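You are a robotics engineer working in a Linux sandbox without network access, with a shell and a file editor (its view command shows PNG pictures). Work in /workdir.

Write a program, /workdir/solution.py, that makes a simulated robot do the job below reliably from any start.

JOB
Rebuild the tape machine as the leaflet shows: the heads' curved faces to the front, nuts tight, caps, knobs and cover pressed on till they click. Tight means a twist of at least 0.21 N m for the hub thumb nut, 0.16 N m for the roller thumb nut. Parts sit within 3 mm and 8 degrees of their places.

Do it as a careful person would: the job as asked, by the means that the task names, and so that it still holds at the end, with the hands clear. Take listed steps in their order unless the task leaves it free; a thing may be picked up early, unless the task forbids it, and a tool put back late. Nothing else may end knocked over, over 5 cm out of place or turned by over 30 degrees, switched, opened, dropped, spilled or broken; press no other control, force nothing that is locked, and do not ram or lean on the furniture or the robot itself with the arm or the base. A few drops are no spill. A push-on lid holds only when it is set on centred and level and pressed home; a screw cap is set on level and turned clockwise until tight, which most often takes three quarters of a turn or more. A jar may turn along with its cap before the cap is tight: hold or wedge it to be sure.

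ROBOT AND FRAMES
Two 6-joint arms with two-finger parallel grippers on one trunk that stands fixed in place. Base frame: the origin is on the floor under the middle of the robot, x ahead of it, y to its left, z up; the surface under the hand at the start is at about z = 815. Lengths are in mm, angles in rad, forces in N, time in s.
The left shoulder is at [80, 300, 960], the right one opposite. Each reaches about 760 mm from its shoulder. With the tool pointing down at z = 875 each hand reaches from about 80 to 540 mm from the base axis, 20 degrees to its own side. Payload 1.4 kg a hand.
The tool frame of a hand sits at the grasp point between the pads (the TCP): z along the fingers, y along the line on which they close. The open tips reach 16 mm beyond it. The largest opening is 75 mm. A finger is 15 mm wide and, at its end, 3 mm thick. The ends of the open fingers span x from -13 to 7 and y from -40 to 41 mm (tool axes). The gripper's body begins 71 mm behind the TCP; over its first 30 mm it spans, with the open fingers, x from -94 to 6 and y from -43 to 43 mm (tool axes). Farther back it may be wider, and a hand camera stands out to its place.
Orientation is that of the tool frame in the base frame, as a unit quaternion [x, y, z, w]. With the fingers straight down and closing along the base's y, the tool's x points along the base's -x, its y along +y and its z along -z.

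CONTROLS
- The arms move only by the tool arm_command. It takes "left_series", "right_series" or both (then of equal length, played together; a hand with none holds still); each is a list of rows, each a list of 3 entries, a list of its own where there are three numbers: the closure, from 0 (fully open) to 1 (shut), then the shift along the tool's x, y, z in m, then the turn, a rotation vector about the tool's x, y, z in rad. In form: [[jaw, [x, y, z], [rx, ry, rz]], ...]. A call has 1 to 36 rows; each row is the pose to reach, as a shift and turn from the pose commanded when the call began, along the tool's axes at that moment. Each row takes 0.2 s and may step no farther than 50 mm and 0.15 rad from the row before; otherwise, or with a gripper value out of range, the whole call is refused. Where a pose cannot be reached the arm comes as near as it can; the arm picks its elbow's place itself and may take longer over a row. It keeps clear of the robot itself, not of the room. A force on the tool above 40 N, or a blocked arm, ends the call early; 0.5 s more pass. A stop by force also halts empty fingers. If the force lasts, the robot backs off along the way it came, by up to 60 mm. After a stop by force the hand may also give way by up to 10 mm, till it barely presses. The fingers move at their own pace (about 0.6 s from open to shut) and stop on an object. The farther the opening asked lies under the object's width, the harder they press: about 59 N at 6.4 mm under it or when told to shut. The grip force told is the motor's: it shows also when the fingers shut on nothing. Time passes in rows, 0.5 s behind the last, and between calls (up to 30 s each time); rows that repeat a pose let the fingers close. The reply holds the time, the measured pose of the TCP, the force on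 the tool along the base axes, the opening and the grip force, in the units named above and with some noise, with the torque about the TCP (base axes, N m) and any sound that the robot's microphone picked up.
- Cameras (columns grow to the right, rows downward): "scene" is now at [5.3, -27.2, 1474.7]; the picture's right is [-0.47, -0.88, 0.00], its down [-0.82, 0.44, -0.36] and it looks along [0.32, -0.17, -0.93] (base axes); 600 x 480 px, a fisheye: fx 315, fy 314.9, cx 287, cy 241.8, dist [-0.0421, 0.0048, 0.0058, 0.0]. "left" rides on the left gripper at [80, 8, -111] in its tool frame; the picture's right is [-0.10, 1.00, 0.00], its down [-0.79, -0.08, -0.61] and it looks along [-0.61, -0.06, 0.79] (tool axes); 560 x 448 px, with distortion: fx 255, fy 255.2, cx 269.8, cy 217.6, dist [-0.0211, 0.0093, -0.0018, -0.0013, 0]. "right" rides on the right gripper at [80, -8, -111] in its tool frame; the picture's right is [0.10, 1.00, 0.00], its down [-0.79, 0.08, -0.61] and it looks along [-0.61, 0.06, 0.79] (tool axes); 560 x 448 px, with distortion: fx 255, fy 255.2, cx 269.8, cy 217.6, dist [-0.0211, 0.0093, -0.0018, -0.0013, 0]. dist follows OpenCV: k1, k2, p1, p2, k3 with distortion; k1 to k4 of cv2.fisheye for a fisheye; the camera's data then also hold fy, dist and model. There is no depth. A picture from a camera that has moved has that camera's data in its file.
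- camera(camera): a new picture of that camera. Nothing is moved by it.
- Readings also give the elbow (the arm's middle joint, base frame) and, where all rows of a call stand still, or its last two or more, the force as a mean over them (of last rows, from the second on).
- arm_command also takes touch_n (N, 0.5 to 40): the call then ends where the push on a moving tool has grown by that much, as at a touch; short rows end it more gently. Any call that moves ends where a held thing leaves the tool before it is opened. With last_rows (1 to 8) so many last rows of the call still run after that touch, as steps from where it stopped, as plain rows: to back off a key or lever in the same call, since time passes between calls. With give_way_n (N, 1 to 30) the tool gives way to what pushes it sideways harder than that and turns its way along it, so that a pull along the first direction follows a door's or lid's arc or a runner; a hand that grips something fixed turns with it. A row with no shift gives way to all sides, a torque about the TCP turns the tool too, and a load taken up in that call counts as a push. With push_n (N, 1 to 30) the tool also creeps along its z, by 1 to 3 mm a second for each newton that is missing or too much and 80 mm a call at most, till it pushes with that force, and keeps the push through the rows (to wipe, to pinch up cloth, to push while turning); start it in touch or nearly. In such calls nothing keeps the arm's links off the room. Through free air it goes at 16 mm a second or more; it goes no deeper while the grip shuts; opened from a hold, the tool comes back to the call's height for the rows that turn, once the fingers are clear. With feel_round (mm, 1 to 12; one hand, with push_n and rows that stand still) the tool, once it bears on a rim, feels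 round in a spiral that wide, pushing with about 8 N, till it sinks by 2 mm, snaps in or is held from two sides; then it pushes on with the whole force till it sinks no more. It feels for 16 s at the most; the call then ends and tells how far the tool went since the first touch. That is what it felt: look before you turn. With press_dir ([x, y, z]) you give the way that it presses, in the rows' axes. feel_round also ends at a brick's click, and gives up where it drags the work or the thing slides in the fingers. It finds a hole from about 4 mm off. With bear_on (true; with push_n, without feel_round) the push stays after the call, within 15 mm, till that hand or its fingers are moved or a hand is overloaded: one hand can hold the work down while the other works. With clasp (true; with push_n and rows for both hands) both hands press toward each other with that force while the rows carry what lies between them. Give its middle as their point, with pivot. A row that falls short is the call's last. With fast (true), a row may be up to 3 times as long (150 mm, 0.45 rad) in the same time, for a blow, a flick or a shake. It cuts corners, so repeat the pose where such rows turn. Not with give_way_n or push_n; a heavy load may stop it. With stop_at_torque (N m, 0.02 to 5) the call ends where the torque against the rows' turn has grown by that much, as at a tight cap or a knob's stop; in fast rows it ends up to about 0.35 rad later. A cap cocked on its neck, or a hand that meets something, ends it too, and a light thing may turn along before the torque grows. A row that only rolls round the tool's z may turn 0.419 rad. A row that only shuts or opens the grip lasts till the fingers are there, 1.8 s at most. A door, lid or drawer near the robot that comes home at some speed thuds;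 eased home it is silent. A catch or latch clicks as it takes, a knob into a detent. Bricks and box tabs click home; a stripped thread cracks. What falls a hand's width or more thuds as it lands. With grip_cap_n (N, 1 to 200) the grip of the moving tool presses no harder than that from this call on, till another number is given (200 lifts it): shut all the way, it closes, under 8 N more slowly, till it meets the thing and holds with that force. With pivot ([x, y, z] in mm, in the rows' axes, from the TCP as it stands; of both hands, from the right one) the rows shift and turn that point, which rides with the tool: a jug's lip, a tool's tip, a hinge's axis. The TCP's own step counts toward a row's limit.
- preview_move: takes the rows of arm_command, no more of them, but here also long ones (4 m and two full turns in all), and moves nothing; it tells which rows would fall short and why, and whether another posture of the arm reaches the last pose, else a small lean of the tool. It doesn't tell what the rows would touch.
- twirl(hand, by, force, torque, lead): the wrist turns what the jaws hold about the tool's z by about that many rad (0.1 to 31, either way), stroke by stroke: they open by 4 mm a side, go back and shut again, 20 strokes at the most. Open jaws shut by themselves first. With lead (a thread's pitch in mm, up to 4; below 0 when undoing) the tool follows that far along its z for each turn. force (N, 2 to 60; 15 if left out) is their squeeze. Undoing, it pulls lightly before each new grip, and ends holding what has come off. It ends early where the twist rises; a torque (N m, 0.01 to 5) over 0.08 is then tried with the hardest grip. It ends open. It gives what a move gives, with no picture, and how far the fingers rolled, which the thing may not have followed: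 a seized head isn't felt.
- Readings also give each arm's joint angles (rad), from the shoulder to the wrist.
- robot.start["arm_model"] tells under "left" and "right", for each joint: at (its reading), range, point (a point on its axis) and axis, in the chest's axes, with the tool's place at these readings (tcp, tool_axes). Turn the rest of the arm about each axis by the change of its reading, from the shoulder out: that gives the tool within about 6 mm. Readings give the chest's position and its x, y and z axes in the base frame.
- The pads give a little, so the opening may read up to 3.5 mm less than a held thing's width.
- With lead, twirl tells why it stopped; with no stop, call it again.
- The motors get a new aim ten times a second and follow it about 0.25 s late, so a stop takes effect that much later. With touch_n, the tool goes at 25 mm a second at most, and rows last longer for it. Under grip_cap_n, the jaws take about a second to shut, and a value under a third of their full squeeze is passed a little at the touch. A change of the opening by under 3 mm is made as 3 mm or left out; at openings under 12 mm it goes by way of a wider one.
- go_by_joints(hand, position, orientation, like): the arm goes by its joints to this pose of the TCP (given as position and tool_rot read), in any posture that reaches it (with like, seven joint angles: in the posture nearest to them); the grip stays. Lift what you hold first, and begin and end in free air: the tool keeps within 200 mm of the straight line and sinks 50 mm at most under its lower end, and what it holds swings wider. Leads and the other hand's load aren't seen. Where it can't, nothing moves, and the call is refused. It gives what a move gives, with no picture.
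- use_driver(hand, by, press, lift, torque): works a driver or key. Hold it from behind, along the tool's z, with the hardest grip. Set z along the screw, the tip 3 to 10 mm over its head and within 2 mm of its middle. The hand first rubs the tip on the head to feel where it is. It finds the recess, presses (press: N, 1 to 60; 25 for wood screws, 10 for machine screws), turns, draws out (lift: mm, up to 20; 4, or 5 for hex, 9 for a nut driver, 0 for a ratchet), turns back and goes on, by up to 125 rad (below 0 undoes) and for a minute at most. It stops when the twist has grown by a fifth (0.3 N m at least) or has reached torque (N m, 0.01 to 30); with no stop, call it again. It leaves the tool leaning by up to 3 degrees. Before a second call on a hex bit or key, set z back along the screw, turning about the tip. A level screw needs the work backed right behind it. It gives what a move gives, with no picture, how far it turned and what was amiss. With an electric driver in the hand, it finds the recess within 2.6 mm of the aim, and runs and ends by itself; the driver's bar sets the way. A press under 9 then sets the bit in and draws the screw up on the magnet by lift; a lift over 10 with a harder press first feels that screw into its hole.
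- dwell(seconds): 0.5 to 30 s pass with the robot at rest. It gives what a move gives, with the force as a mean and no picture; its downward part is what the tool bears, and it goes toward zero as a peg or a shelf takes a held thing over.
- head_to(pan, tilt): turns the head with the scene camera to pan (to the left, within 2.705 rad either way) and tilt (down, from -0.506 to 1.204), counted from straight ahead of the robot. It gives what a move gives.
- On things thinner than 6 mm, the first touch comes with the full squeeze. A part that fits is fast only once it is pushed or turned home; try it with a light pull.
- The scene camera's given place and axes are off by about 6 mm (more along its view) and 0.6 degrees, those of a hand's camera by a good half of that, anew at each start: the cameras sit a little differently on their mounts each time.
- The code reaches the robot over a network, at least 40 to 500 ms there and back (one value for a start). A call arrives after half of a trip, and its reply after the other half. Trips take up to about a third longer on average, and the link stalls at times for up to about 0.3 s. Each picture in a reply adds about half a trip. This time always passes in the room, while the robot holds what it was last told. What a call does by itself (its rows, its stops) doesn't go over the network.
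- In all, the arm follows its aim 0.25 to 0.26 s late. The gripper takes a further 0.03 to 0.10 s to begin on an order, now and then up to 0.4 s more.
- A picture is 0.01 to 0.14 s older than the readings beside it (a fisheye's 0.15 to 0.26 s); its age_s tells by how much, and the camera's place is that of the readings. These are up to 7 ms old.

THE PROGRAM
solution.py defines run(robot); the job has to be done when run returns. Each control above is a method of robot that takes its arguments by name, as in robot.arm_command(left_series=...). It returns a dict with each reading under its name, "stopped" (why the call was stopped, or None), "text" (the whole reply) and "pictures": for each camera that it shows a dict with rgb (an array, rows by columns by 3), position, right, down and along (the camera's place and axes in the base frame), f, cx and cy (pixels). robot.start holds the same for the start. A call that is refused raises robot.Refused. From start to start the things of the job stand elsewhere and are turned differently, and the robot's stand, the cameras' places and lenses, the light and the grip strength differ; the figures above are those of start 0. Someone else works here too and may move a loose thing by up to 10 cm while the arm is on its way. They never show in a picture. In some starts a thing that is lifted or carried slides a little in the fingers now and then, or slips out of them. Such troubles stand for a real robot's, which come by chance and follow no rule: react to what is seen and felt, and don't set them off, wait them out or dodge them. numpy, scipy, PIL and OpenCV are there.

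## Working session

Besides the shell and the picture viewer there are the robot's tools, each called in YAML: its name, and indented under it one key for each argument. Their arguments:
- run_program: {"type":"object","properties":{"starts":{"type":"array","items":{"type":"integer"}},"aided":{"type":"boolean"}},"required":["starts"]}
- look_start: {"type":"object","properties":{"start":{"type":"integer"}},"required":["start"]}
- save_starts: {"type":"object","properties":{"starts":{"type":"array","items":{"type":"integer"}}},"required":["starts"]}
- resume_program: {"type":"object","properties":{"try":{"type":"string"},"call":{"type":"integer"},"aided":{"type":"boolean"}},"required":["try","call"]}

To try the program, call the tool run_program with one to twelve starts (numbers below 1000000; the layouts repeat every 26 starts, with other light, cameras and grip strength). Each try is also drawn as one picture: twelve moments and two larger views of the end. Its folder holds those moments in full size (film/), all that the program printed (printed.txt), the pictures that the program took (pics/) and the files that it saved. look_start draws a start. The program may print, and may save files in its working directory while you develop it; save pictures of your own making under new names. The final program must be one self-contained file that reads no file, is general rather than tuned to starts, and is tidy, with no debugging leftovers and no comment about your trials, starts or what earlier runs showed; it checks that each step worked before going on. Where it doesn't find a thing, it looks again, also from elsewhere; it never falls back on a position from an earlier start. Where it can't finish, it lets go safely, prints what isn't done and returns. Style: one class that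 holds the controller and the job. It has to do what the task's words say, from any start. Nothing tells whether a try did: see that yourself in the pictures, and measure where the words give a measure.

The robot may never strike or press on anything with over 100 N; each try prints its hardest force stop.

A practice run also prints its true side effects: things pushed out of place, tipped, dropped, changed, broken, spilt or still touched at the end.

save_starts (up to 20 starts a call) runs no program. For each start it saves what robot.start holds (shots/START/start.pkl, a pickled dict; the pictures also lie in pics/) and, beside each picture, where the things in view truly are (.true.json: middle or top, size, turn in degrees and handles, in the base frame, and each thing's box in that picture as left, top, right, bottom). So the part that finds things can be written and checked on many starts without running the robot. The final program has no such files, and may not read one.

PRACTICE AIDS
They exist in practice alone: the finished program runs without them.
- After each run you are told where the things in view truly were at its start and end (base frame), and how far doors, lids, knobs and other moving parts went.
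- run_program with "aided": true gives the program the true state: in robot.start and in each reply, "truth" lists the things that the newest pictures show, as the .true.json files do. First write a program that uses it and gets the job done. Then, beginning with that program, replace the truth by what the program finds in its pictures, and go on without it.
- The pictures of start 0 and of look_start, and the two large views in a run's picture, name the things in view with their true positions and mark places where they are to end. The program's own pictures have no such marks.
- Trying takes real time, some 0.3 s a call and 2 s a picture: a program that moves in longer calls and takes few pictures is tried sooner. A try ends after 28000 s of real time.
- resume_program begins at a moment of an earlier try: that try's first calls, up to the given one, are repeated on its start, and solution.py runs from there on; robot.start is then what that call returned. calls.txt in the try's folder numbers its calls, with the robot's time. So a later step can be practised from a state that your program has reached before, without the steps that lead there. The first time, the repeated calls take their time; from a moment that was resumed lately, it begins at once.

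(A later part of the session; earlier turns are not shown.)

```bash
cd /workdir/dev; cat src/40_models.py; cat ec.py e8.py e10.py build.py
```

```text
# ------------------------------------------------------------------------------------------------------------ solids
# A solid is an upright box with rounded corners: x, y, yaw, half depth, half width, corner radius, foot, top.

def block(x, y, deep, wide, foot, top, yaw=0.0):
    return [x, y, yaw, deep, wide, 0, foot, top]


def cylinder(x, y, radius, foot, top):
    return [x, y, 0, 0, 0, radius, foot, top]


def distances(points, solids, most=20.0):
    """How far points are from the nearest solid, up to a limit; below 0 inside."""
    x, y, z = points.reshape(-1, 3).T.copy()
    nearest = np.full(len(x), float(most))
    for cx, cy, yaw, deep, wide, radius, foot, top in solids:
        reach = np.hypot(deep, wide) + radius + most
        near = np.flatnonzero((z < top + most) & (np.abs(x - cx) < reach) & (np.abs(y - cy) < reach))
        if len(near):
            dx, dy = x[near] - cx, y[near] - cy
            along = np.abs(dx * np.cos(yaw) + dy * np.sin(yaw)) - deep
            across = np.abs(dy * np.cos(yaw) - dx * np.sin(yaw)) - wide
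            gap = corner_distance(corner_distance(along, across) - radius, np.maximum(foot - z[near], z[near] - top))
            nearest[near] = np.minimum(nearest[near], gap)
    return nearest.reshape(points.shape[:-1])


def corner_distance(first, second):
    return np.hypot(np.maximum(first, 0), np.maximum(second, 0)) + np.minimum(np.maximum(first, second), 0)


def first_hits(origins, directions, solids, margin=0.0):
    """How far rays run before they enter one of the solids, each taken as a box."""
    origins, directions = np.broadcast_arrays(origins, directions)
    nearest = np.full(origins.shape[:-1], np.inf)
    for x, y, yaw, deep, wide, radius, foot, top in solids:
        axes, half = about(2, yaw), np.array([deep + 0.9 * radius, wide + 0.9 * radius, (top - foot) / 2]) + margin
        pace = 1 / (directions @ axes + 1e-12)
        middle, spread = (((x, y, (foot + top) / 2) - origins) @ axes) * pace, half * np.abs(pace)
        enter, leave = (middle - spread).max(-1), (middle + spread).min(-1)
        nearest = np.where((enter < leave) & (leave > 0), np.minimum(nearest, enter), nearest)
    return nearest


def unblocked(points, eye, solids, margin=0.5, slack=3.0):
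    """Whether points are seen from a place.  What lies within the slack in front of a point doesn't count."""
    return first_hits(eye, unit(points - eye), solids, margin) > np.linalg.norm(points - eye, axis=-1) - slack


def machine_solids():
    """The case, its keys, the head plate, the meters, the tabs that fix it to the table, and the posts."""
    return ([block(0, 0, 125, 200, TABLE, 1), block(-126, -93, 5, 63, -36, -24), block(-40, 0, 17, 50, 0, 4),
             block(60, 0, 17.5, 57.5, 0, 4)] + [block(130, y, 11, 16, TABLE, TABLE + 4) for y in (120, -120)]
            + [cylinder(*place, radius, 0, height) for places, radius, height in POSTS for place in places])


def part_solids(kind, frame):
    x, y, z = frame[:3, 3]
    if kind.box:
        return [block(x, y, *kind.box, z, z + kind.height, heading_of(frame))]
    return [cylinder(x, y, kind.radius, z, z + kind.height)]


def part_hull(kind):
    """Points round a part's foot and top."""
    if kind.box:
        steps = np.linspace(-1, 1, 11)
        rim = np.vstack([vectors(*pair, 0) for s in (1, -1) for pair in ((steps, s), (s, steps))]) * (*kind.box, 0)
    else:
        rim = circle(20) * kind.radius
    return np.vstack([rim, rim + kind.height * UP])


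# ------------------------------------------------------------------------------------------------------------- parts

def swollen(frame, kind, share):
    """A part's pose, with its size changed about its middle: outlines never show a size quite truly."""
    share = np.asarray(share)[..., None]
    return frame @ pose(-share * UP * kind.height / 2, (1 + share[..., None]) * np.eye(3))


def new_part(kind, frame):
    """A thing that has been seen.  Its votes tell how well each kind has fitted it."""
    return Record(kind=kind, pose=frame, in_hand=None, seat=None, seated=False, handy=False, moves=0, failures=0,
                  votes=np.zeros(len(KINDS)), sharpness=0.0)


def apart(first, second):
    """Under 1 where two sightings lie so near that they must be of one thing."""
    small, large = sorted((first, second), key=lambda thing: thing.kind.radius)
    outside = distances(small.pose[:3, 3] + 7 * UP, part_solids(large.kind, large.pose))
    return min(np.linalg.norm((small.pose - large.pose)[:3, 3]) / 26, 0.5 + outside / 12)


def head_front(across):
    """The x of a head's curved face."""
    return -11.5 + 6 * np.abs(across / 11.5) ** 2.4


def prism_edges(corners, creases, height, eye, step):
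    """The edges of an upright prism, its corners given clockwise, that are seen from a place."""
    edges, following = [], np.roll(corners, -1, 0)
    outward = unit(np.cross(UP, following - corners))
    facing = ((eye - corners) * outward).sum(1) > 0
    for first, last, normal, crease, seen, seen_before in zip(corners, following, outward, creases, facing, np.roll(facing, 1)):
        count = max(1, round(np.linalg.norm(last - first) / step))
        edges += [straight_edge(first + z * UP, last + z * UP, count, normal) for z in (height, 0)[:1 + seen]]
        if seen != seen_before or (seen and crease):
            edges.append(straight_edge(first, first + height * UP, round(height / step), unit(first)))
    return edges


def part_edges(kind, eye):
    """The edges of a part that are seen from a place in its own frame."""
    if not kind.box:
        return turned_edges(kind.profile, eye)
    corners = vectors([1, 1, -1, -1], [1, -1, -1, 1], 0) * (*kind.box, 0)
    if kind.name == "head cover":
        return np.vstack(prism_edges(corners, [True] * 4, kind.height, eye, 4))
    across = np.linspace(-12, 12, 9)
    corners = np.vstack([corners[:2], vectors(np.minimum(head_front(across), -5.5), across, 0)])
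    return np.vstack(prism_edges(corners, np.abs(corners[:, 1]) == 12, kind.height, eye, 2)
                     + [straight_edge((-5.5, -11, kind.height), (-5.5, 11, kind.height), 11, (-1, 0, 0))])


def turned_edges(profile, eye):
    """The outline and the creases of a turned part that are seen from a place."""
    radii, heights, creases = profile.T
    normals, edges = unit(np.c_[np.diff(heights), -np.diff(radii)]), []
    for i in range(1, len(profile) - 1):
        ring = circle(int(radii[i] * 2.2) + 10)
        below, above = ((ring @ eye - radii[i]) * out + (eye[2] - heights[i]) * up > 0 for out, up in normals[i - 1:i + 1])
        ring = ring[(below != above) | (below & (creases[i] > 0))]
        edges.append(edge_samples(ring * radii[i] + heights[i] * UP, np.cross(ring, UP), ring))
        for sense in (1, -1) if radii[i] == radii[i + 1] and heights[i + 1] > heights[i] + 2 else ():
            out = about(2, sense * np.arccos(min(1, radii[i] / np.hypot(*eye[:2])))) @ unit(eye * (1, 1, 0))
            edges.append(straight_edge(out * radii[i] + heights[i] * UP, out * radii[i] + heights[i + 1] * UP,
                                       int((heights[i + 1] - heights[i]) / 2), out))
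    edges, outer = np.vstack(edges), slice(1, np.argmax(heights) + 1)
    rays = edges[:, None, :3] + unit(eye - edges[:, :3])[:, None] * np.arange(1.0, 50)[:, None]
    girth = np.interp(rays[..., 2], (heights + 1e-6 * np.arange(len(heights)))[outer], radii[outer], 0, 0)
    return edges[(np.hypot(rays[..., 0], rays[..., 1]) > girth - 0.15).all(1)]


# ----------------------------------------------------------------------------------------------------------- gripper

FINGER = np.array([  # along the tool's z: the x of the finger's sloping edge, and its thickness
    (12.2, -8.65, 2.5), (5.2, -15.1, 3.74), (-1.8, -20.4, 5.0), (-11.8, -26.55, 6.74), (-21.8, -33.1, 10.8), (-41.8, -58, 19.2),
    (-52, -95, 27), (-60, -95, 32), (-75, -95, 32)])
FINGER_FLAT = 6.65
FINGER_TIP = 15.2


def finger_edges(opening):
    """The fingers' outlines as the hand's own camera sees them."""
    edges, (z, x, thick), grey = [], FINGER.T, (0.33, 0.33, 0.33)
    for side in (1, -1):
        pad = opening / 2 + 0.5
        for points, outward in ((vectors(x, side * pad, z)[:5], -side), (vectors(FINGER_FLAT, side * (pad + thick), z)[:6], side)):
            edges += [straight_edge(a, b, 6, (0, outward, 0), grey) for a, b in zip(points, points[1:])]
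    return np.vstack(edges)


def gripper_bodies(opening):
    """Convex pieces that cover the gripper in its camera's picture."""
    bodies = [np.array([(x, y, z) for x in (-97, 9) for y in (-48, 48) for z in (-60, -150)], float)]
    for side in (1, -1):
        layers = [[(x, side * (opening / 2 + y), z + 3 * (z > 10)) for x in (slope, FINGER_FLAT) for y in (0, thick + 1)]
                  for z, slope, thick in FINGER]
        bodies += [np.array(upper + lower) for upper, lower in zip(layers, layers[1:])]
    return bodies


def finger_points():
    """Points on the shut fingers, each with the side (1 or -1) that it opens to."""
    points = []
    for z in (FINGER_TIP, 10, 5, 0, -6, -12, -20, -29, -40, -52, -62, -74):
        slope, thick = (np.interp(-z, -FINGER[:, 0], FINGER[:, i]) for i in (1, 2))
        points += [(x, side * y, z, side) for side in (1, -1) for x in np.linspace(slope, FINGER_FLAT, 5 if z > -10 else 7)
                   for y in ((0, thick) if x in (slope, FINGER_FLAT) or z > 0 else (thick,))]
    return np.array(points, float)


FINGER_POINTS = finger_points()
HAND_BALLS = np.array([(x, y, z, 14) for x in np.linspace(-83, -6, 5) for y in np.linspace(-32, 32, 4) for z in (-76, -94)]
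                      + [(-44, 0, z, 36) for z in (-125, -160, -195)]
                      + [(80, 0, -115, 20), (55, 0, -118, 14), (30, 0, -118, 14)], float)


def grip_width(kind, heading=0.0):
    """How wide a part is between pads that close across a heading in its frame."""
    if not kind.box:
        return np.full(np.shape(heading), kind.grip)
    (deep, wide), cos, sin = kind.box, np.abs(np.cos(heading)) + 1e-9, np.abs(np.sin(heading)) + 1e-9
    return 2 * np.minimum(deep * sin + wide * cos, np.minimum((deep + 10 * cos) / sin, (wide + 10 * sin) / cos))


def holds(kind, heading, pitch, style):
    """Tool poses in a part's frame, their ways out, the widths gripped, and whether both pads get hold of it."""
    width, lean = grip_width(kind, heading), abs(style.lean)
    lowest = kind.floor + 2 + (style.spare / 2 + 2.5) * np.sin(lean)
    highest = kind.height - (5 + width * np.sin(lean)) / np.cos(lean)
    usual = max(3.0, kind.height - 18.0)
    tips = np.maximum(highest if style.shallow else np.minimum(usual - width * np.sin(lean), highest), lowest)
    leaning = about(2, heading) @ about(0, style.lean)
    above_tips = FINGER_TIP * np.cos(pitch) + np.maximum(FINGER_FLAT * np.sin(pitch), FINGER[0, 1] * np.sin(pitch))
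    shift = max(style.shift * (3 + 0.35 * kind.radius), -np.inf if kind.box else -7.5)
    place = vectors(shift - 1 - 7 * pitch, (tips + kind.height) / 2 * np.sin(style.lean),
                    width / 2 * np.sin(lean) + tips * np.cos(lean) + above_tips)
    out = vectors(-style.slant * np.tan(pitch), 0, 1) * (kind.height + 12 - tips)[..., None]
    place, out = ((leaning @ vector[..., None])[..., 0] for vector in (place, out))
    tools, width = pose(place, leaning @ about(1, np.pi - pitch)), width * np.cos(lean) + (kind.height - tips) * np.sin(lean)
    if kind is COVER:
        x, y, z = np.moveaxis(carried(inverse(tools), part_hull(kind)), -1, 0)
        passed = (z < FINGER_TIP) & (x < FINGER_FLAT + 11) & (x > np.interp(-z, -FINGER[:, 0], FINGER[:, 1]) - 11)
        width = np.maximum(width, 2 * np.abs(y * passed).max(-1))
    return tools, out, width, highest >= lowest


def rake_hold(pitch):
    """The tool's pose on the head cover when that is held by one end, to serve as a rake."""
    return pose((0, 35, 24), tool_axes(np.pi / 2, pitch)) @ pose(-PAD)


def rake_stances(kind):
    """Poses of the cover, hanging just over the table, whose lower end pushes along x at the origin; and their costs."""
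    quarter, tilt, lean, aside = (a.ravel() for a in np.meshgrid(
        np.arange(4) * np.pi / 2, np.arange(-3, 5) * 0.11, np.arange(-3, 4) * 0.12, (0, 6, -6, 12, -12)))
    frames = pose(axes=about(2, quarter) @ about(1, lean) @ about(0, np.pi / 2 + tilt))
    points = carried(frames, vectors(*np.meshgrid(np.linspace(-1, 1, 7) * COVER.box[0], np.arange(7) * 5 - COVER.box[1],
                                                  np.linspace(0, COVER.height, 7))).reshape(-1, 3))
    lowest = points[..., 2].min(1)
    heights = points[..., 2] - lowest[:, None] + RAKE_GAP
    front, low = np.where(heights < kind.height + 3, points[..., 0], -np.inf).max(1), heights < 11
    left, right = (np.where(low, side * points[..., 1], -np.inf).max(1) for side in (1, -1))
    overhang, margin = front - np.where(low, points[..., 0], -np.inf).max(1), (left + right) / 2 - np.abs(aside)
    costs = (tilt / 0.3) ** 2 + (lean / 0.3) ** 2 + (overhang / 5) ** 2 + (np.maximum(17 - margin, 0) / 7) ** 2
    return (pose(vectors(-front, aside + (right - left) / 2, RAKE_GAP - lowest)) @ frames)[margin > 4], costs[margin > 4]


def entry_height(seat):
    """How far above its seat a part's foot comes clear of what it is set over."""
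    if np.abs(seat[:2, 3] - (-40, 0)).max() < 1 and seat[2, 3] == 0:
        return 28.0
    return max(height for places, _, height in POSTS for place in places if np.hypot(*(seat[:2, 3] - place)) < 8) - seat[2, 3]


def top_level(touches):
    """The height of the touches that have not sunk in."""
    heights = np.array(touches)[:, 2]
    return np.median(heights[heights > heights.max() - SUNK_IN])


class Trouble(Exception):
    """A step did not go as it should."""
def check(J,part):
    t=truth_of(J,J.robot,part.kind.name,(part.pose if part.seat is None else part.seat)[:3,3]); return '' if t is None else f'T{t[0].round()} {t[2]}'
TapeMachineJob.check=check
def report(J):
    n,d,T=J.layout; out=[]; used=set()
    for name,x,y,yaw in T:
        if name not in KINDS: continue
        c=np.array([x,y])-d; e,j=min((np.linalg.norm(p.pose[:2,3]-c),j) for j,p in enumerate(J.parts)); p=J.parts[j]
        if e>25: out.append(f"MISS {name}{c.astype(int)}"); continue
        used.add(j)
        if p.kind.name!=name: out.append(f"{name}->{p.kind.name}")
        elif e>12: out.append(f"off {name} {e:.0f}")
    return '; '.join(out+[f'EXTRA {p.kind.name}{p.pose[:2,3].astype(int)}' for j,p in enumerate(J.parts) if j not in used])
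def set_layout(J,robot):
    T=robot.start['truth']
    n=max(LAYOUTS,key=lambda n:sum(any(t['name']==u[0] and abs(t['centre'][0]-u[1])+abs(t['centre'][1]-u[2])<4 for u in LAYOUTS[n][1]) for t in T))
    d,T=LAYOUTS[n]; d=np.array((d[0]-1,d[1]-3)); J.true_deck=np.r_[d,815.]; J.layout=(n,d,T)
def experiment(robot):
    global print,LIMIT
    real=print; print=lambda *a:None; LIMIT=2600
    J=TapeMachineJob(robot); set_layout(J,robot); J.get_ready(); J.clear_awkward_parts(); dump(J,'ready'); say('READY',robot.t,J.layout[0],report(J)); bad=[]
    for name,places,height in LEAFLET_STEPS:
        if any(places==b or name=='head cover' and abs(b[0][0]+43)<1 for b in bad): continue
        seats=[pose((*p,height)) for p in places]
        try: J.fit_all(KINDS[name],seats)
        except Exception as e:
            say('FAILED',name,e if isinstance(e,Trouble) else traceback.format_exc()); real('FAILED',name,str(e)[:60]); bad.append(places)
            with suppress(Exception): J.recover(None)
    for a in J.arms.values(): J.park(a)
    J.look_with_head(np.arctan2(*J.deck[1::-1,3]),1.0); say('END',robot.t)
def experiment(robot):
    global print,LIMIT
    real=print; print=lambda *a:None; LIMIT=1100
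    J=TapeMachineJob(robot); set_layout(J,robot); J.get_ready(); say('READY',robot.t,J.layout[0],report(J))
    J.clear_awkward_parts(); dump(J,'ready'); left=[(p.kind.name,p.pose[:2,3].round().tolist()) for p in J.parts if not p.handy]
    for a in J.arms.values(): J.park(a)
    J.look_with_head(np.arctan2(*J.deck[1::-1,3]),1.0); say('END',robot.t,left); real(left)
import sys,glob,os
d=os.path.dirname(os.path.abspath(__file__))
def source(): return ''.join(open(f).read() for f in sorted(glob.glob(d+'/src/*.py')))
if __name__=='__main__':
    s=source()
    if len(sys.argv)==1: s=''.join(l for l in s.splitlines(True) if '#DBG' not in l)
    if len(sys.argv)>1: s+=open(d+'/harness.py').read()+''.join(open(f).read() for f in sys.argv[1:])
    compile(s,'solution.py','exec'); open(d+'/../solution.py','w').write(s)
```

```bash
cd /workdir/dev; cat src/50_class.py src/55_see.py
```

```text
class TapeMachineJob:
    """The controller of both arms and the job they do."""

    def __init__(self, robot):
        self.robot = robot
        self.arms = {hand: self.describe_arm(hand) for hand in HANDS}
        self.parts = []
        self.fixtures = machine_solids() + [block(0, 0, 2000, 2000, TABLE - 100, TABLE)]
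        self.table = self.fixtures[-1]
        self.deck = self.working = self.spots = self.sharpness = None
        self.clicked = False
        self.note_readings(robot.start)
        for arm in self.arms.values():
            arm.aim = arm.told = arm.reading

    # ------------------------------------------------------------------------------------------------------ readings

    def describe_arm(self, hand):
        start = self.robot.start
        model = start["arm_model"][hand]
        used = [0, 1, 3, 4, 5, 6]
        points = np.array(model["point"])[used] + start["chest position"]
        axes = unit(np.array(model["axis"])[used])
        tool = pose(np.add(model["tcp"], start["chest position"]),
                    Rotation.from_matrix(np.transpose(model["tool_axes"])).as_matrix())
        wrist = points[4] + axes[4] * ((points[5] - points[4]) @ axes[4])
        arm = Record(hand=hand, side=1 if hand == "left" else -1, foot=np.r_[points[0, :2], points[1, 2]],
                     shoulder=np.linalg.norm((points[1] - points[0])[:2]),
                     links=np.linalg.norm(np.diff([*points[1:4], wrist], axis=0), axis=1),
                     hand_offset=(tool[:3, 3] - wrist) @ tool[:3, :3], mount=from_twist(CAMERA_MOUNTS[hand]),
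                     base=pose((0, 0, -PANEL_HEIGHT)), errors=0 * ARM_ERRORS, spread=np.diag(ARM_ERRORS ** 2),
                     sightings=[], finger_sightings=[], offset=np.eye(4), jaw=FULL_OPENING, load=None, width=0.0,
                     rows=[], bias=np.eye(4), fell_short=False, viewpoints=None, last_view=None)
        senses = np.sign([axes[0, 2], 1, 1, 1, axes[4] @ np.cross(axes[3], points[3] - wrist), -axes[5] @ tool[:3, 2]])
        ends = np.array(model["range"])[used].T - np.array(model["at"])[used]
        arm.limits = np.sort(arm_angles(arm, tool) + senses * ends, axis=0)
        arm.limits[0, 2] = STRAIGHTEST_ELBOW
        return arm

    def note_readings(self, reply):
        for hand, arm in self.arms.items():
            arm.reading = pose(reply[hand + "_position"], Rotation.from_quat(reply[hand + "_tool_rot"]).as_matrix())
            arm.angles = arm_angles(arm, arm.reading)
            arm.opening = reply[hand + "_gripper_width"]
            arm.force, arm.moment = np.array(reply[hand + "_contact_force"]), np.array(reply[hand + "_moment"])
        self.clicked |= any(sound in reply["text"].partition("heard")[2] for sound in ("snap", "click"))
        return reply

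    @staticmethod
    def tool(arm):
        return arm.offset @ true_tool(arm, arm.angles)

    @staticmethod
    def aimed(arm):
        """Where the tool would truly be if the arm stood just as it was last told."""
        return true_tool(arm, arm_angles(arm, arm.aim))

    @staticmethod
    def relaxed(arm):
        """The pose to ask for to take all strain off the arm."""
        return true_tool(arm, arm.angles)

    def distance_to(self, arm, goal):
        return np.linalg.norm((goal - self.tool(arm))[:3, 3])

    def held_pose(self, arm):
        return self.tool(arm) @ arm.load.in_hand

    @staticmethod
    def load_points(arm):
        return arm.load and carried(arm.load.in_hand, part_hull(arm.load.kind))

    # -------------------------------------------------------------------------------------------------------- motion

    def send(self, arm, aims, wait=True, may_stop=False, **options):
        """Play poses of the base frame, one a row.  Without wait they are kept back, to go out with the next ones.

        Returns whether the robot stopped short of their end.
        """
        arm.rows += [(float(1 - arm.jaw / FULL_OPENING), aim) for aim in aims]
        arm.aim = aims[-1]
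        while wait and arm.rows:
            twists = to_twist(inverse(arm.told) @ np.array([aim for _, aim in arm.rows[:36]]))
            count = np.argmax(np.r_[np.linalg.norm(twists[:, 3:], axis=1), np.inf] > 2.95)
            rows, arm.rows = arm.rows[:count], arm.rows[count:]
            series = [[jaw, (twist[:3] / 1000).tolist(), twist[3:].tolist()] for (jaw, _), twist in zip(rows, twists)]
            try:
                reply = self.note_readings(self.robot.arm_command(**{arm.hand + "_series": series}, **options))
            except self.robot.Refused as refusal:
                arm.rows, arm.aim = [], arm.told
                raise Trouble(f"a move was refused: {refusal}")
            arm.told = rows[-1][1]
            arm.fell_short |= "out of reach" in reply["text"]
            if "out of reach" in reply["text"]: say('  SHORT',reply["text"].partition("the arm can:")[2].split('\n')[0]) #DBG
            if reply["stopped"]:
                arm.rows, arm.aim, arm.told = [], arm.reading, arm.reading
                if may_stop:
                    return True
                raise Trouble(reply["stopped"])
        return False

    def follow(self, arm, path, pace=45.0, ending=(), **options):
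        """Run through joint angles, given close together, at up to pace mm a row, easing in and out.

        The ending holds joint angles for rows that follow as they are.
        """
        aims = np.concatenate([[arm.aim], arm_frames(arm, within_reach(arm, path))[0]])
        steps = to_twist(inverse(aims[:-1]) @ aims[1:])
        costs = np.maximum(np.linalg.norm(steps[:, :3], axis=1) / pace,
                           np.linalg.norm(steps[:, 3:], axis=1) / np.minimum(0.4 if options.get("fast") else 0.14, pace / 200))
        covered = np.r_[0, np.cumsum(costs + 1e-9)]
        speeds = np.r_[0.5, np.ones(max(0, int(np.ceil(covered[-1] - 1.35)))), 0.6, 0.25]
        marks = np.interp(np.cumsum(speeds) / speeds.sum() * covered[-1], covered, np.arange(len(covered)))
        index = np.minimum(marks.astype(int), len(steps) - 1)
        rows = aims[index] @ from_twist(steps[index] * (marks - index)[:, None])
        return self.send(arm, np.concatenate([rows, arm_frames(arm, within_reach(arm, np.reshape(ending, (-1, 6))))[0]]), **options)

    def move_straight(self, arm, goal, pace=25.0, shake=False, **options):
        """With shake, a dying shake at the end frees the joints from their friction."""
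        path = angles_for(arm, between(self.aimed(arm), goal, np.linspace(0.1, 1, 10)))
        ending = path[-1] + np.outer([1.5, 1.5, -1.1, -1.1, 0.8, 0.8, -0.5, -0.5, 0.25, 0], DITHER) if shake else ()
        return self.follow(arm, path, pace, ending, **options)

    def note_bias(self, arm):
        """Note by how much the arm's aim lies off its tool, while that stands in free air."""
        arm.bias = self.aimed(arm) @ inverse(self.tool(arm))

    def shift(self, arm, goal, pace=12.0, **options):
        """Move by as much as the tool truly is from a goal."""
        self.note_bias(arm)
        return self.move_straight(arm, arm.bias @ goal, pace, **options)

    def settle(self, arm, goal, tolerance):
        """Bring the tool to a pose in free air, exactly above all in x and y."""
        for attempt in range(4):
            miss = (goal - self.tool(arm))[:3, 3]
            say('    settle',miss) #DBG
            if np.hypot(*miss[:2]) < tolerance and abs(miss[2]) < 4 or attempt == 3:
                return
            self.shift(arm, between(self.tool(arm), goal, 0.8 if attempt else 1.0), shake=True)

    def set_jaw(self, arm, opening, **options):
        arm.jaw = float(np.clip(opening, 0, FULL_OPENING))
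        return self.send(arm, np.array([arm.aim] * 2), **options)

    @staticmethod
    def parking_angles(arm):
        return arm_angles(arm, pose(arm.foot + about(2, 1.45 * arm.side) @ (250, 0, 35), tool_axes(1.45 * arm.side, 0)))

    # ------------------------------------------------------------------------------------------ pictures, calibration

    def take_picture(self, camera):
        picture = self.robot.camera(camera=camera)["pictures"][camera]
        axes = Rotation.from_matrix(np.transpose([picture["right"], picture["down"], picture["along"]])).as_matrix()
        image = np.asarray(picture["rgb"], np.float32)
        return Record(image=image, told=pose(picture["position"], axes), hidden=np.zeros(image.shape[:2], np.uint8),
                      focal=np.array([picture["f"], picture.get("fy", picture["f"])]),
                      centre=np.array([picture["cx"], picture["cy"]]), fisheye=picture.get("model") == "fisheye",
                      distortion=np.array(picture.get("dist", np.zeros(5)), float), located=False, doubt=np.full(3, 10.0), arm=None)

    @staticmethod
    def camera_pose(arm, angles, errors):
        return true_tool(arm, angles, errors) @ true_mount(arm, errors[..., 16:22])

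    def camera_slopes(self, arm, angles):
        """The camera's poses at these readings, and how each moves with each of the arm's errors."""
        nudges = np.vstack([0 * ARM_ERRORS, np.diag(ARM_ERRORS * 1e-3)])
        poses = self.camera_pose(arm, angles[:, None], arm.errors + nudges)
        slopes = to_twist(inverse(poses[:, :1]) @ poses[:, 1:]) / (ARM_ERRORS * 1e-3)[:, None]
        return poses[:, 0], np.swapaxes(slopes, 1, 2)

    @staticmethod
    def play_spread(slopes):
        by_play = slopes[..., 6:12] * JOINT_PLAY
        return by_play @ np.swapaxes(by_play, -1, -2) + np.diag([0.2] * 3 + [0.0007] * 3) ** 2

    def calibrate(self, arm):
        """Fit the arm's errors to all the camera poses that the deck has shown."""
        angles, seen, spreads = (np.reshape([sighting[i] for sighting in arm.sightings], (-1, *shape))
                                 for i, shape in enumerate([(6,), (4, 4), (6, 6)]))
        for _ in range(3):
            poses, slopes = self.camera_slopes(arm, angles)
            misses = to_twist(inverse(poses) @ seen)
            weights = np.linalg.inv(spreads + self.play_spread(slopes))
            weights /= 1 + (np.einsum("ni,nij,nj->n", misses, weights, misses) * (len(angles) > 6) / 40)[:, None, None]
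            information = np.diag(ARM_ERRORS ** -2.0) + np.einsum("nia,nij,njb->ab", slopes, weights, slopes)
            pull = np.einsum("nia,nij,nj->a", slopes, weights, misses) - arm.errors / ARM_ERRORS ** 2
            if arm.finger_sightings:
                mounts, spreads_of_mounts = zip(*arm.finger_sightings)
                weight = np.linalg.inv(np.mean(spreads_of_mounts, 0) + np.diag([0.3] * 3 + [0.002] * 3) ** 2)
                information[16:22, 16:22] += weight
                pull[16:22] += weight @ (np.median(mounts, 0) - arm.errors[16:22])
            arm.spread = np.linalg.inv(information)
            arm.errors = arm.errors + arm.spread @ pull

    def locate(self, view, spread):
        """Correct a view's pose by the deck's edges.  Returns the fit, or None where too little of the deck shows."""
        def deck_for(twist):
            return view.pose @ inverse(from_twist(twist)) @ inverse(view.pose)

        edges, fit = deck_edges(view.pose[:3, 3]), None
        edges = edges[unblocked(edges[:, :3], view.pose[:3, 3], self.solids(fixed=False), 2)]
        if np.sqrt(np.trace(spread[3:, 3:])) + np.sqrt(np.trace(spread[:3, :3])) / 400 < 0.03:
            fit = fit_edges(view, lambda eye: edges, deck_for, spread * 4)
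        if fit is None or fit.seen > 60 and fit.share < 0.6:
            wider = spread + np.diag([2.5] * 3 + [0.006] * 3) ** 2
            fit = fit_edges(view, lambda eye: edges, deck_for, wider * 4, search_edges(view, edges, deck_for, wider))
        fit = fit if fit.hits >= 50 and fit.share >= 0.6 else None
        if fit:
            view.pose = view.pose @ from_twist(fit.values)
        ahead = view.pose[:3, :3] @ np.c_[np.eye(3), np.cross(np.eye(3), 140 * UP).T]
        view.doubt = np.sqrt(np.diag(ahead @ (fit.spread if fit else spread * 4) @ ahead.T))
        view.located = bool(fit) and (view.fisheye or view.doubt.max() < 0.8)
        return fit

    def sight_fingers(self, arm, view):
        """Learn from the fingers' outlines how the camera sits on its hand."""
        view.pose = np.eye(4)
        edges = finger_edges(arm.opening)
        fit = fit_edges(view, lambda eye: edges, lambda errors: inverse(true_mount(arm, errors)),
                        np.diag(ARM_ERRORS[16:22] * 1.3) ** 2, arm.errors[16:22], reaches=(14, 10, 6, 4, 2, 2))
        if fit.share > 0.7:
            arm.finger_sightings.append((fit.values, fit.spread))
            self.calibrate(arm)

    def look(self, arm):
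        """A picture from a hand, with the camera's and the tool's true poses."""
        view = self.take_picture(arm.hand)
        angles = arm_angles(arm, view.told @ inverse(arm.mount))
        if arm.load is None and arm.opening > 30 and len(arm.finger_sightings) < 5:
            self.sight_fingers(arm, view)
        (camera,), (slopes,) = self.camera_slopes(arm, angles[None])
        view.arm, view.pose, view.tool = arm, arm.offset @ camera, arm.offset @ true_tool(arm, angles)
        view.hidden = outlines(view, [carried(view.tool, body) for body in gripper_bodies(arm.opening)], 3)
        if arm.load:
            hull = carried(view.tool @ arm.load.in_hand, part_hull(arm.load.kind))
            view.hidden |= outlines(view, [np.vstack([hull, hull - 6 * UP])], 6)
        expected = view.pose
        fit = self.locate(view, slopes @ arm.spread @ slopes.T + self.play_spread(slopes))
        if fit:
            view.tool = view.pose @ inverse(expected) @ view.tool
            arm.sightings.append((angles, view.pose, np.linalg.inv(fit.information + np.diag([1e-3] * 3 + [10] * 3))))
            self.calibrate(arm)
        view.angles, view.fit, arm.offset, arm.last_view = angles, fit, view.tool @ inverse(true_tool(arm, angles)), view
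        return view

    def look_with_head(self, pan, tilt):
        self.note_readings(self.robot.head_to(pan=float(pan), tilt=float(tilt)))
        self.note_readings(self.robot.dwell(seconds=0.5))
        view = self.take_picture("scene")
        view.pose = view.told if self.deck is None else inverse(self.deck) @ view.told
        return view

    def find_deck(self):
        """Look about for the machine and make its frame the frame of all work."""
        pattern = np.full((76, 116, 3), (55, 100, 140), np.float32)
        for colour, x, y, deep, wide in (((130, 80, 55), 0, 0, 125, 200), ((170, 168, 155), 0, 0, 125, 188),
                                         ((170, 125, 25), -40, 0, 17, 50), ((235, 230, 190), 60, 0, 15, 55)):
            pattern[round(38 + (x - deep) / 4):round(38 + (x + deep) / 4),
                    round(58 + (y - wide) / 4):round(58 + (y + wide) / 4)] = colour
        for pan, tilt in ((0, 0.95), (0.5, 0.95), (-0.5, 0.95), (0, 0.6)):
            view = self.look_with_head(pan, tilt)
            grid, matches = plan_grid((0, -800), (1000, 800), 4, PANEL_HEIGHT), []
            for turn in np.arange(-0.6, 0.61, 0.04):
                points = grid @ about(2, turn).T
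                match = cv2.matchTemplate(sample(view.image, project(view, points)), pattern, cv2.TM_CCOEFF_NORMED)
                row, column = np.unravel_index(np.argmax(match), match.shape)
                matches.append((match.max(), pose(points[row + 38, column + 58], about(2, turn))))
            view.pose = inverse(max(matches, key=lambda match: match[0])[1]) @ view.told
            if self.locate(view, np.diag([8] * 3 + [0.015] * 3) ** 2):
                deck = view.told @ inverse(view.pose)
                self.deck = pose((*deck[:2, 3], PANEL_HEIGHT), about(2, heading_of(deck)))
                for arm in self.arms.values():
                    arm.base = inverse(self.deck)
                base = inverse(self.deck)
                self.fixtures.append(block(*base[:2, 3], 163, 420, 778 - PANEL_HEIGHT, 855 - PANEL_HEIGHT, heading_of(base)))
                return view
        raise Trouble("the tape machine was not found")


    # ------------------------------------------------------------------------------------------- what is on the table

    def blockers(self, view):
        """All that may hide a loose part in a picture."""
        solids = [solid for solid in self.fixtures if solid[7] > TABLE] + [
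            solid for part in self.parts if part.pose[2, 3] > TABLE + 30 for solid in part_solids(part.kind, part.pose)]
        for arm in self.arms.values():
            joints = carried(arm.base, arm_frames(arm, arm.angles)[1])
            hand = carried(self.tool(arm), np.array([(-20, 0, -25), (-45, 0, -90), (60, 0, -115)], float))
            for x, y, z in np.vstack([*np.linspace(joints[:-1], joints[1:], 4), hand]):
                if np.linalg.norm((x, y, z) - view.pose[:3, 3]) > 220 or arm is not view.arm:
                    solids.append(block(x, y, 60, 60, z - 55, z + 55))
        return solids

    def observe(self, view):
        """Bring the list of things on the table up to date with a picture.  Returns those that it shows."""
        if not read_colours(view, self.table, self.blockers(view)):
            return []
        eye, reach, shown = view.pose[:3, 3], view.focal[0] * (4.0 if view.fisheye else 2.2), []
        ranges = np.linalg.norm(self.spots - eye, axis=1)
        clear = (sample(view.depth, project(view, self.spots + 10 * UP)) > ranges - 10) & (ranges < reach)
        self.sharpness = np.maximum(self.sharpness, clear * view.focal[0] / ranges)
        loose = [part for part in self.parts if part.pose[2, 3] < TABLE + 30 and part.in_hand is None]
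        for matches in find_parts(view, self.spots[ranges < reach]):
            best = max(matches, key=lambda match: match.score)
            gaps = [apart(part, best) for part in loose]
            part = loose[np.argmin(gaps)] if min(gaps, default=1) < 1 else new_part(best.kind, best.pose)
            shares = np.array([self.fit_standing(view, part, match.pose, (3, 3, 1, 0.15), match.kind).share
                               if match.score > 0.3 * best.score else 0 for match in matches])
            merits = np.array([match.score / best.score for match in matches]).clip(0) + 1.5 * shares
            known = part in self.parts and part.kind is matches[np.argmax(merits)].kind
            if shares[np.argmax(merits)] < (0.3 if known else 0.5) or part in shown or not self.on_table(best.pose[:3, 3], 20):
                continue
            shown.append(part)
            if part not in self.parts:
                self.parts.append(part)
            distance = np.linalg.norm(best.pose[:3, 3] - eye)
            sharpness = best.shown / best.whole * view.focal[0] / distance
            part.votes = part.votes + sharpness ** 3 * merits
            match = matches[self.likeliest(part)]
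            sharpness *= (best.shown / best.whole) ** 2 * (1 if view.located or distance < 260 else 0.3)
            if sharpness > 0.6 * part.sharpness or match.kind is not part.kind:
                part.kind, part.pose, part.sharpness = match.kind, match.pose, max(sharpness, part.sharpness)
        for part in loose:
            distance = np.linalg.norm(part.pose[:3, 3] - eye)
            if part not in shown and view.focal[0] / distance > min(0.7, part.sharpness):
                spots = project(view, carried(part.pose, FACES[part.kind.name][:, :3]))
                visible = sample(view.open.astype(np.float32), spots) > 0.9
                if visible.mean() > 0.5 and sample(view.explained, spots)[visible].mean() > 0.8:
                    self.forget(part)
        return shown

    def wanted(self, kind):
        """How many parts of a kind have still to be fitted."""
        return COUNTS[kind.name] - sum(part.kind is kind and part.seated for part in self.parts)

    def likeliest(self, part):
        """The number of the kind that fits a thing best.  Kinds that are all fitted come second."""
        return np.argmax(part.votes * [1 if self.wanted(kind) else 0.75 for kind in KINDS.values()])

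    def forget(self, part, *frames):
        """Give up a part's place; the table round it, and round other poses, wants looking at again."""
        self.parts = [other for other in self.parts if other is not part]
        for frame in frames or [part.pose]:
            self.sharpness[np.linalg.norm((self.spots - frame[:3, 3])[:, :2], axis=1) < 150] = 0

    def survey_with_head(self):
        for arm in self.arms.values():
            self.park(arm)
        views = [self.look_with_head(np.arctan2(*self.deck[1::-1, 3]) / 2 + pan, 0.95) for pan in (-0.45, 0.45, 0)]
        for view in views:
            self.locate(view, np.diag([8] * 3 + [0.015] * 3) ** 2)
        if self.spots is None:
            readable = [view for view in views if read_colours(view, self.table, self.blockers(view))]
            self.table, solids = find_furnishings(readable, self.fixtures[-1])
            self.fixtures += solids
            spots = plan_grid((-400, -800), (500, 800), 4, TABLE).reshape(-1, 3)
            self.spots = spots[self.on_table(spots, 6) & (distances(spots + 10 * UP, self.fixtures, 8) > 4) & (self.reaches(spots).min(0) < 800)]
            self.sharpness = np.zeros(len(self.spots))
        for view in views:
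            self.observe(view)

    def on_table(self, points, margin):
        x, y, yaw, deep, wide = self.table[:5]
        return (np.abs((points - (x, y, 0)) @ about(2, yaw))[..., :2] < (deep - margin, wide - margin)).all(-1)

    def viewpoints(self, arm):
        """Joint angles at which a hand stands in free air with its camera looking down."""
        if arm.viewpoints is None:
            swing, bend, rise, pitch, yaw, roll = np.random.default_rng(0).uniform(
                (-1.1, 0, 0.1, -0.5, -0.5, -1.95), (1.1, 1, 0.9, 1.1, 0.5, 1.95), (9000, 6)).T
            elbow = 0.45 + 1.7 * bend ** 2
            angles = vectors(swing, np.pi / 2 - rise - elbow / 2, elbow, rise - elbow / 2 - np.pi / 2 - pitch, yaw, roll)
            tools = true_tool(arm, angles)
            angles = angles[(joint_room(arm, angles) > 0.08) & (arm.side * carried(self.deck, tools[:, :3, 3])[:, 1] > -120)
                            & (tools[:, 2, 3] > 65) & (tools[:, 2, 3] < 330) & ((tools @ arm.mount)[:, 2, 2] < -0.35)]
            arm.viewpoints = angles[self.clearance(arm, angles, FULL_OPENING, self.fixtures, most=40) > 22][:2500]
        return arm.viewpoints

    def look_for(self, points, wanted=0.0, arms=None):
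        """Take the picture that adds most to the sharpness, in pixels per mm, with which points have been seen."""
        options = []
        for arm in arms or self.arms.values():
            angles, view, load = self.viewpoints(arm), arm.last_view, self.load_points(arm)
            opening = arm.opening if arm.load else FULL_OPENING
            cameras = self.camera_pose(arm, angles, arm.errors)
            eyes, lens = cameras[:, None, :3, 3], Record(**{**vars(view), "pose": np.eye(4)})
            lens.hidden = outlines(lens, [carried(inverse(arm.mount), body) for body in gripper_bodies(opening) + [load] * bool(arm.load)], 15)
            lens.hidden[:20] = lens.hidden[:, :20] = lens.hidden[:, -20:] = 1
            seen = in_sight(lens, carried(inverse(cameras), points)) & unblocked(points, eyes, self.walls(), 4)
            sharpness = np.minimum(view.focal[0] / np.linalg.norm(points - eyes, axis=-1), 1.2) * unit(eyes - points)[..., 2] ** 0.3
            gains = (seen * np.maximum(sharpness - wanted, 0)).sum(1)
            gains *= 1 + 0.3 * in_sight(lens, carried(inverse(cameras), DECK_CORNERS)).mean(1) + 0.1 * (arm is self.working)
            best = np.argsort(-gains)[:300]
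            best = best[np.argmax(self.clearance(arm, angles[best], opening, self.solids(), load, 20) > 15)]
            options.append((gains[best], arm, best))
        _, arm, index = max(options, key=lambda option: option[0])
        angles, arm.viewpoints = arm.viewpoints[index], np.delete(arm.viewpoints, index, 0)
        self.use(arm)
        arm.jaw = 0 if arm.load else FULL_OPENING
        self.travel(arm, true_tool(arm, angles))
        return self.look(arm)

    def survey_with_hands(self):
        """Look once at what has been seen worst."""
        urgent = np.flatnonzero(self.sharpness < 0.2)
        chosen = np.r_[urgent[::1 + len(urgent) // 250], np.arange(0, len(self.spots), 1 + len(self.spots) // 150)]
        self.observe(self.look_for(self.spots[chosen] + 12 * UP, self.sharpness[chosen]))

    def look_at(self, part, arm=None):
        return self.look_for(carried(part.pose, part_hull(part.kind)[::5] * (1, 1, 0.5) + part.kind.height / 2 * UP), arms=arm and [arm])

    def loose_parts(self, *kinds):
        """The parts of some kinds that are still to be fitted: first a held one, then those that have been seen best."""
        return sorted((part for part in self.parts if part.kind in kinds and not part.seated),
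                      key=lambda part: (part.in_hand is None, -part.sharpness))

    def take_stock(self, *kinds):
        """Look about till enough parts of these kinds are known.  Things of which there are too many are looked at first."""
        inspected = []
        for attempt in range(40):
            missing = [kind.name for kind in kinds if len(self.loose_parts(kind)) < self.wanted(kind)]
            if not missing:
                return
            say('  search',missing,attempt,(self.sharpness<0.2).sum()) #DBG
            doubtful = [part for part in self.loose_parts(*KINDS.values()) if part not in inspected and part.seat is None
                        and len(self.loose_parts(part.kind)) > self.wanted(part.kind)]
            if attempt % 13 == (0 if len(kinds) == 1 else 12):
                self.sharpness *= 0.3 if attempt else 1
                self.survey_with_head()
            elif doubtful:
                inspected.append(min(doubtful, key=lambda part: part.sharpness))
                self.observe(self.look_at(inspected[-1]))
            else:
                self.survey_with_hands()
        if not all(self.loose_parts(kind) for kind in kinds):
            raise Trouble(f"no {missing[0]} was found")
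```

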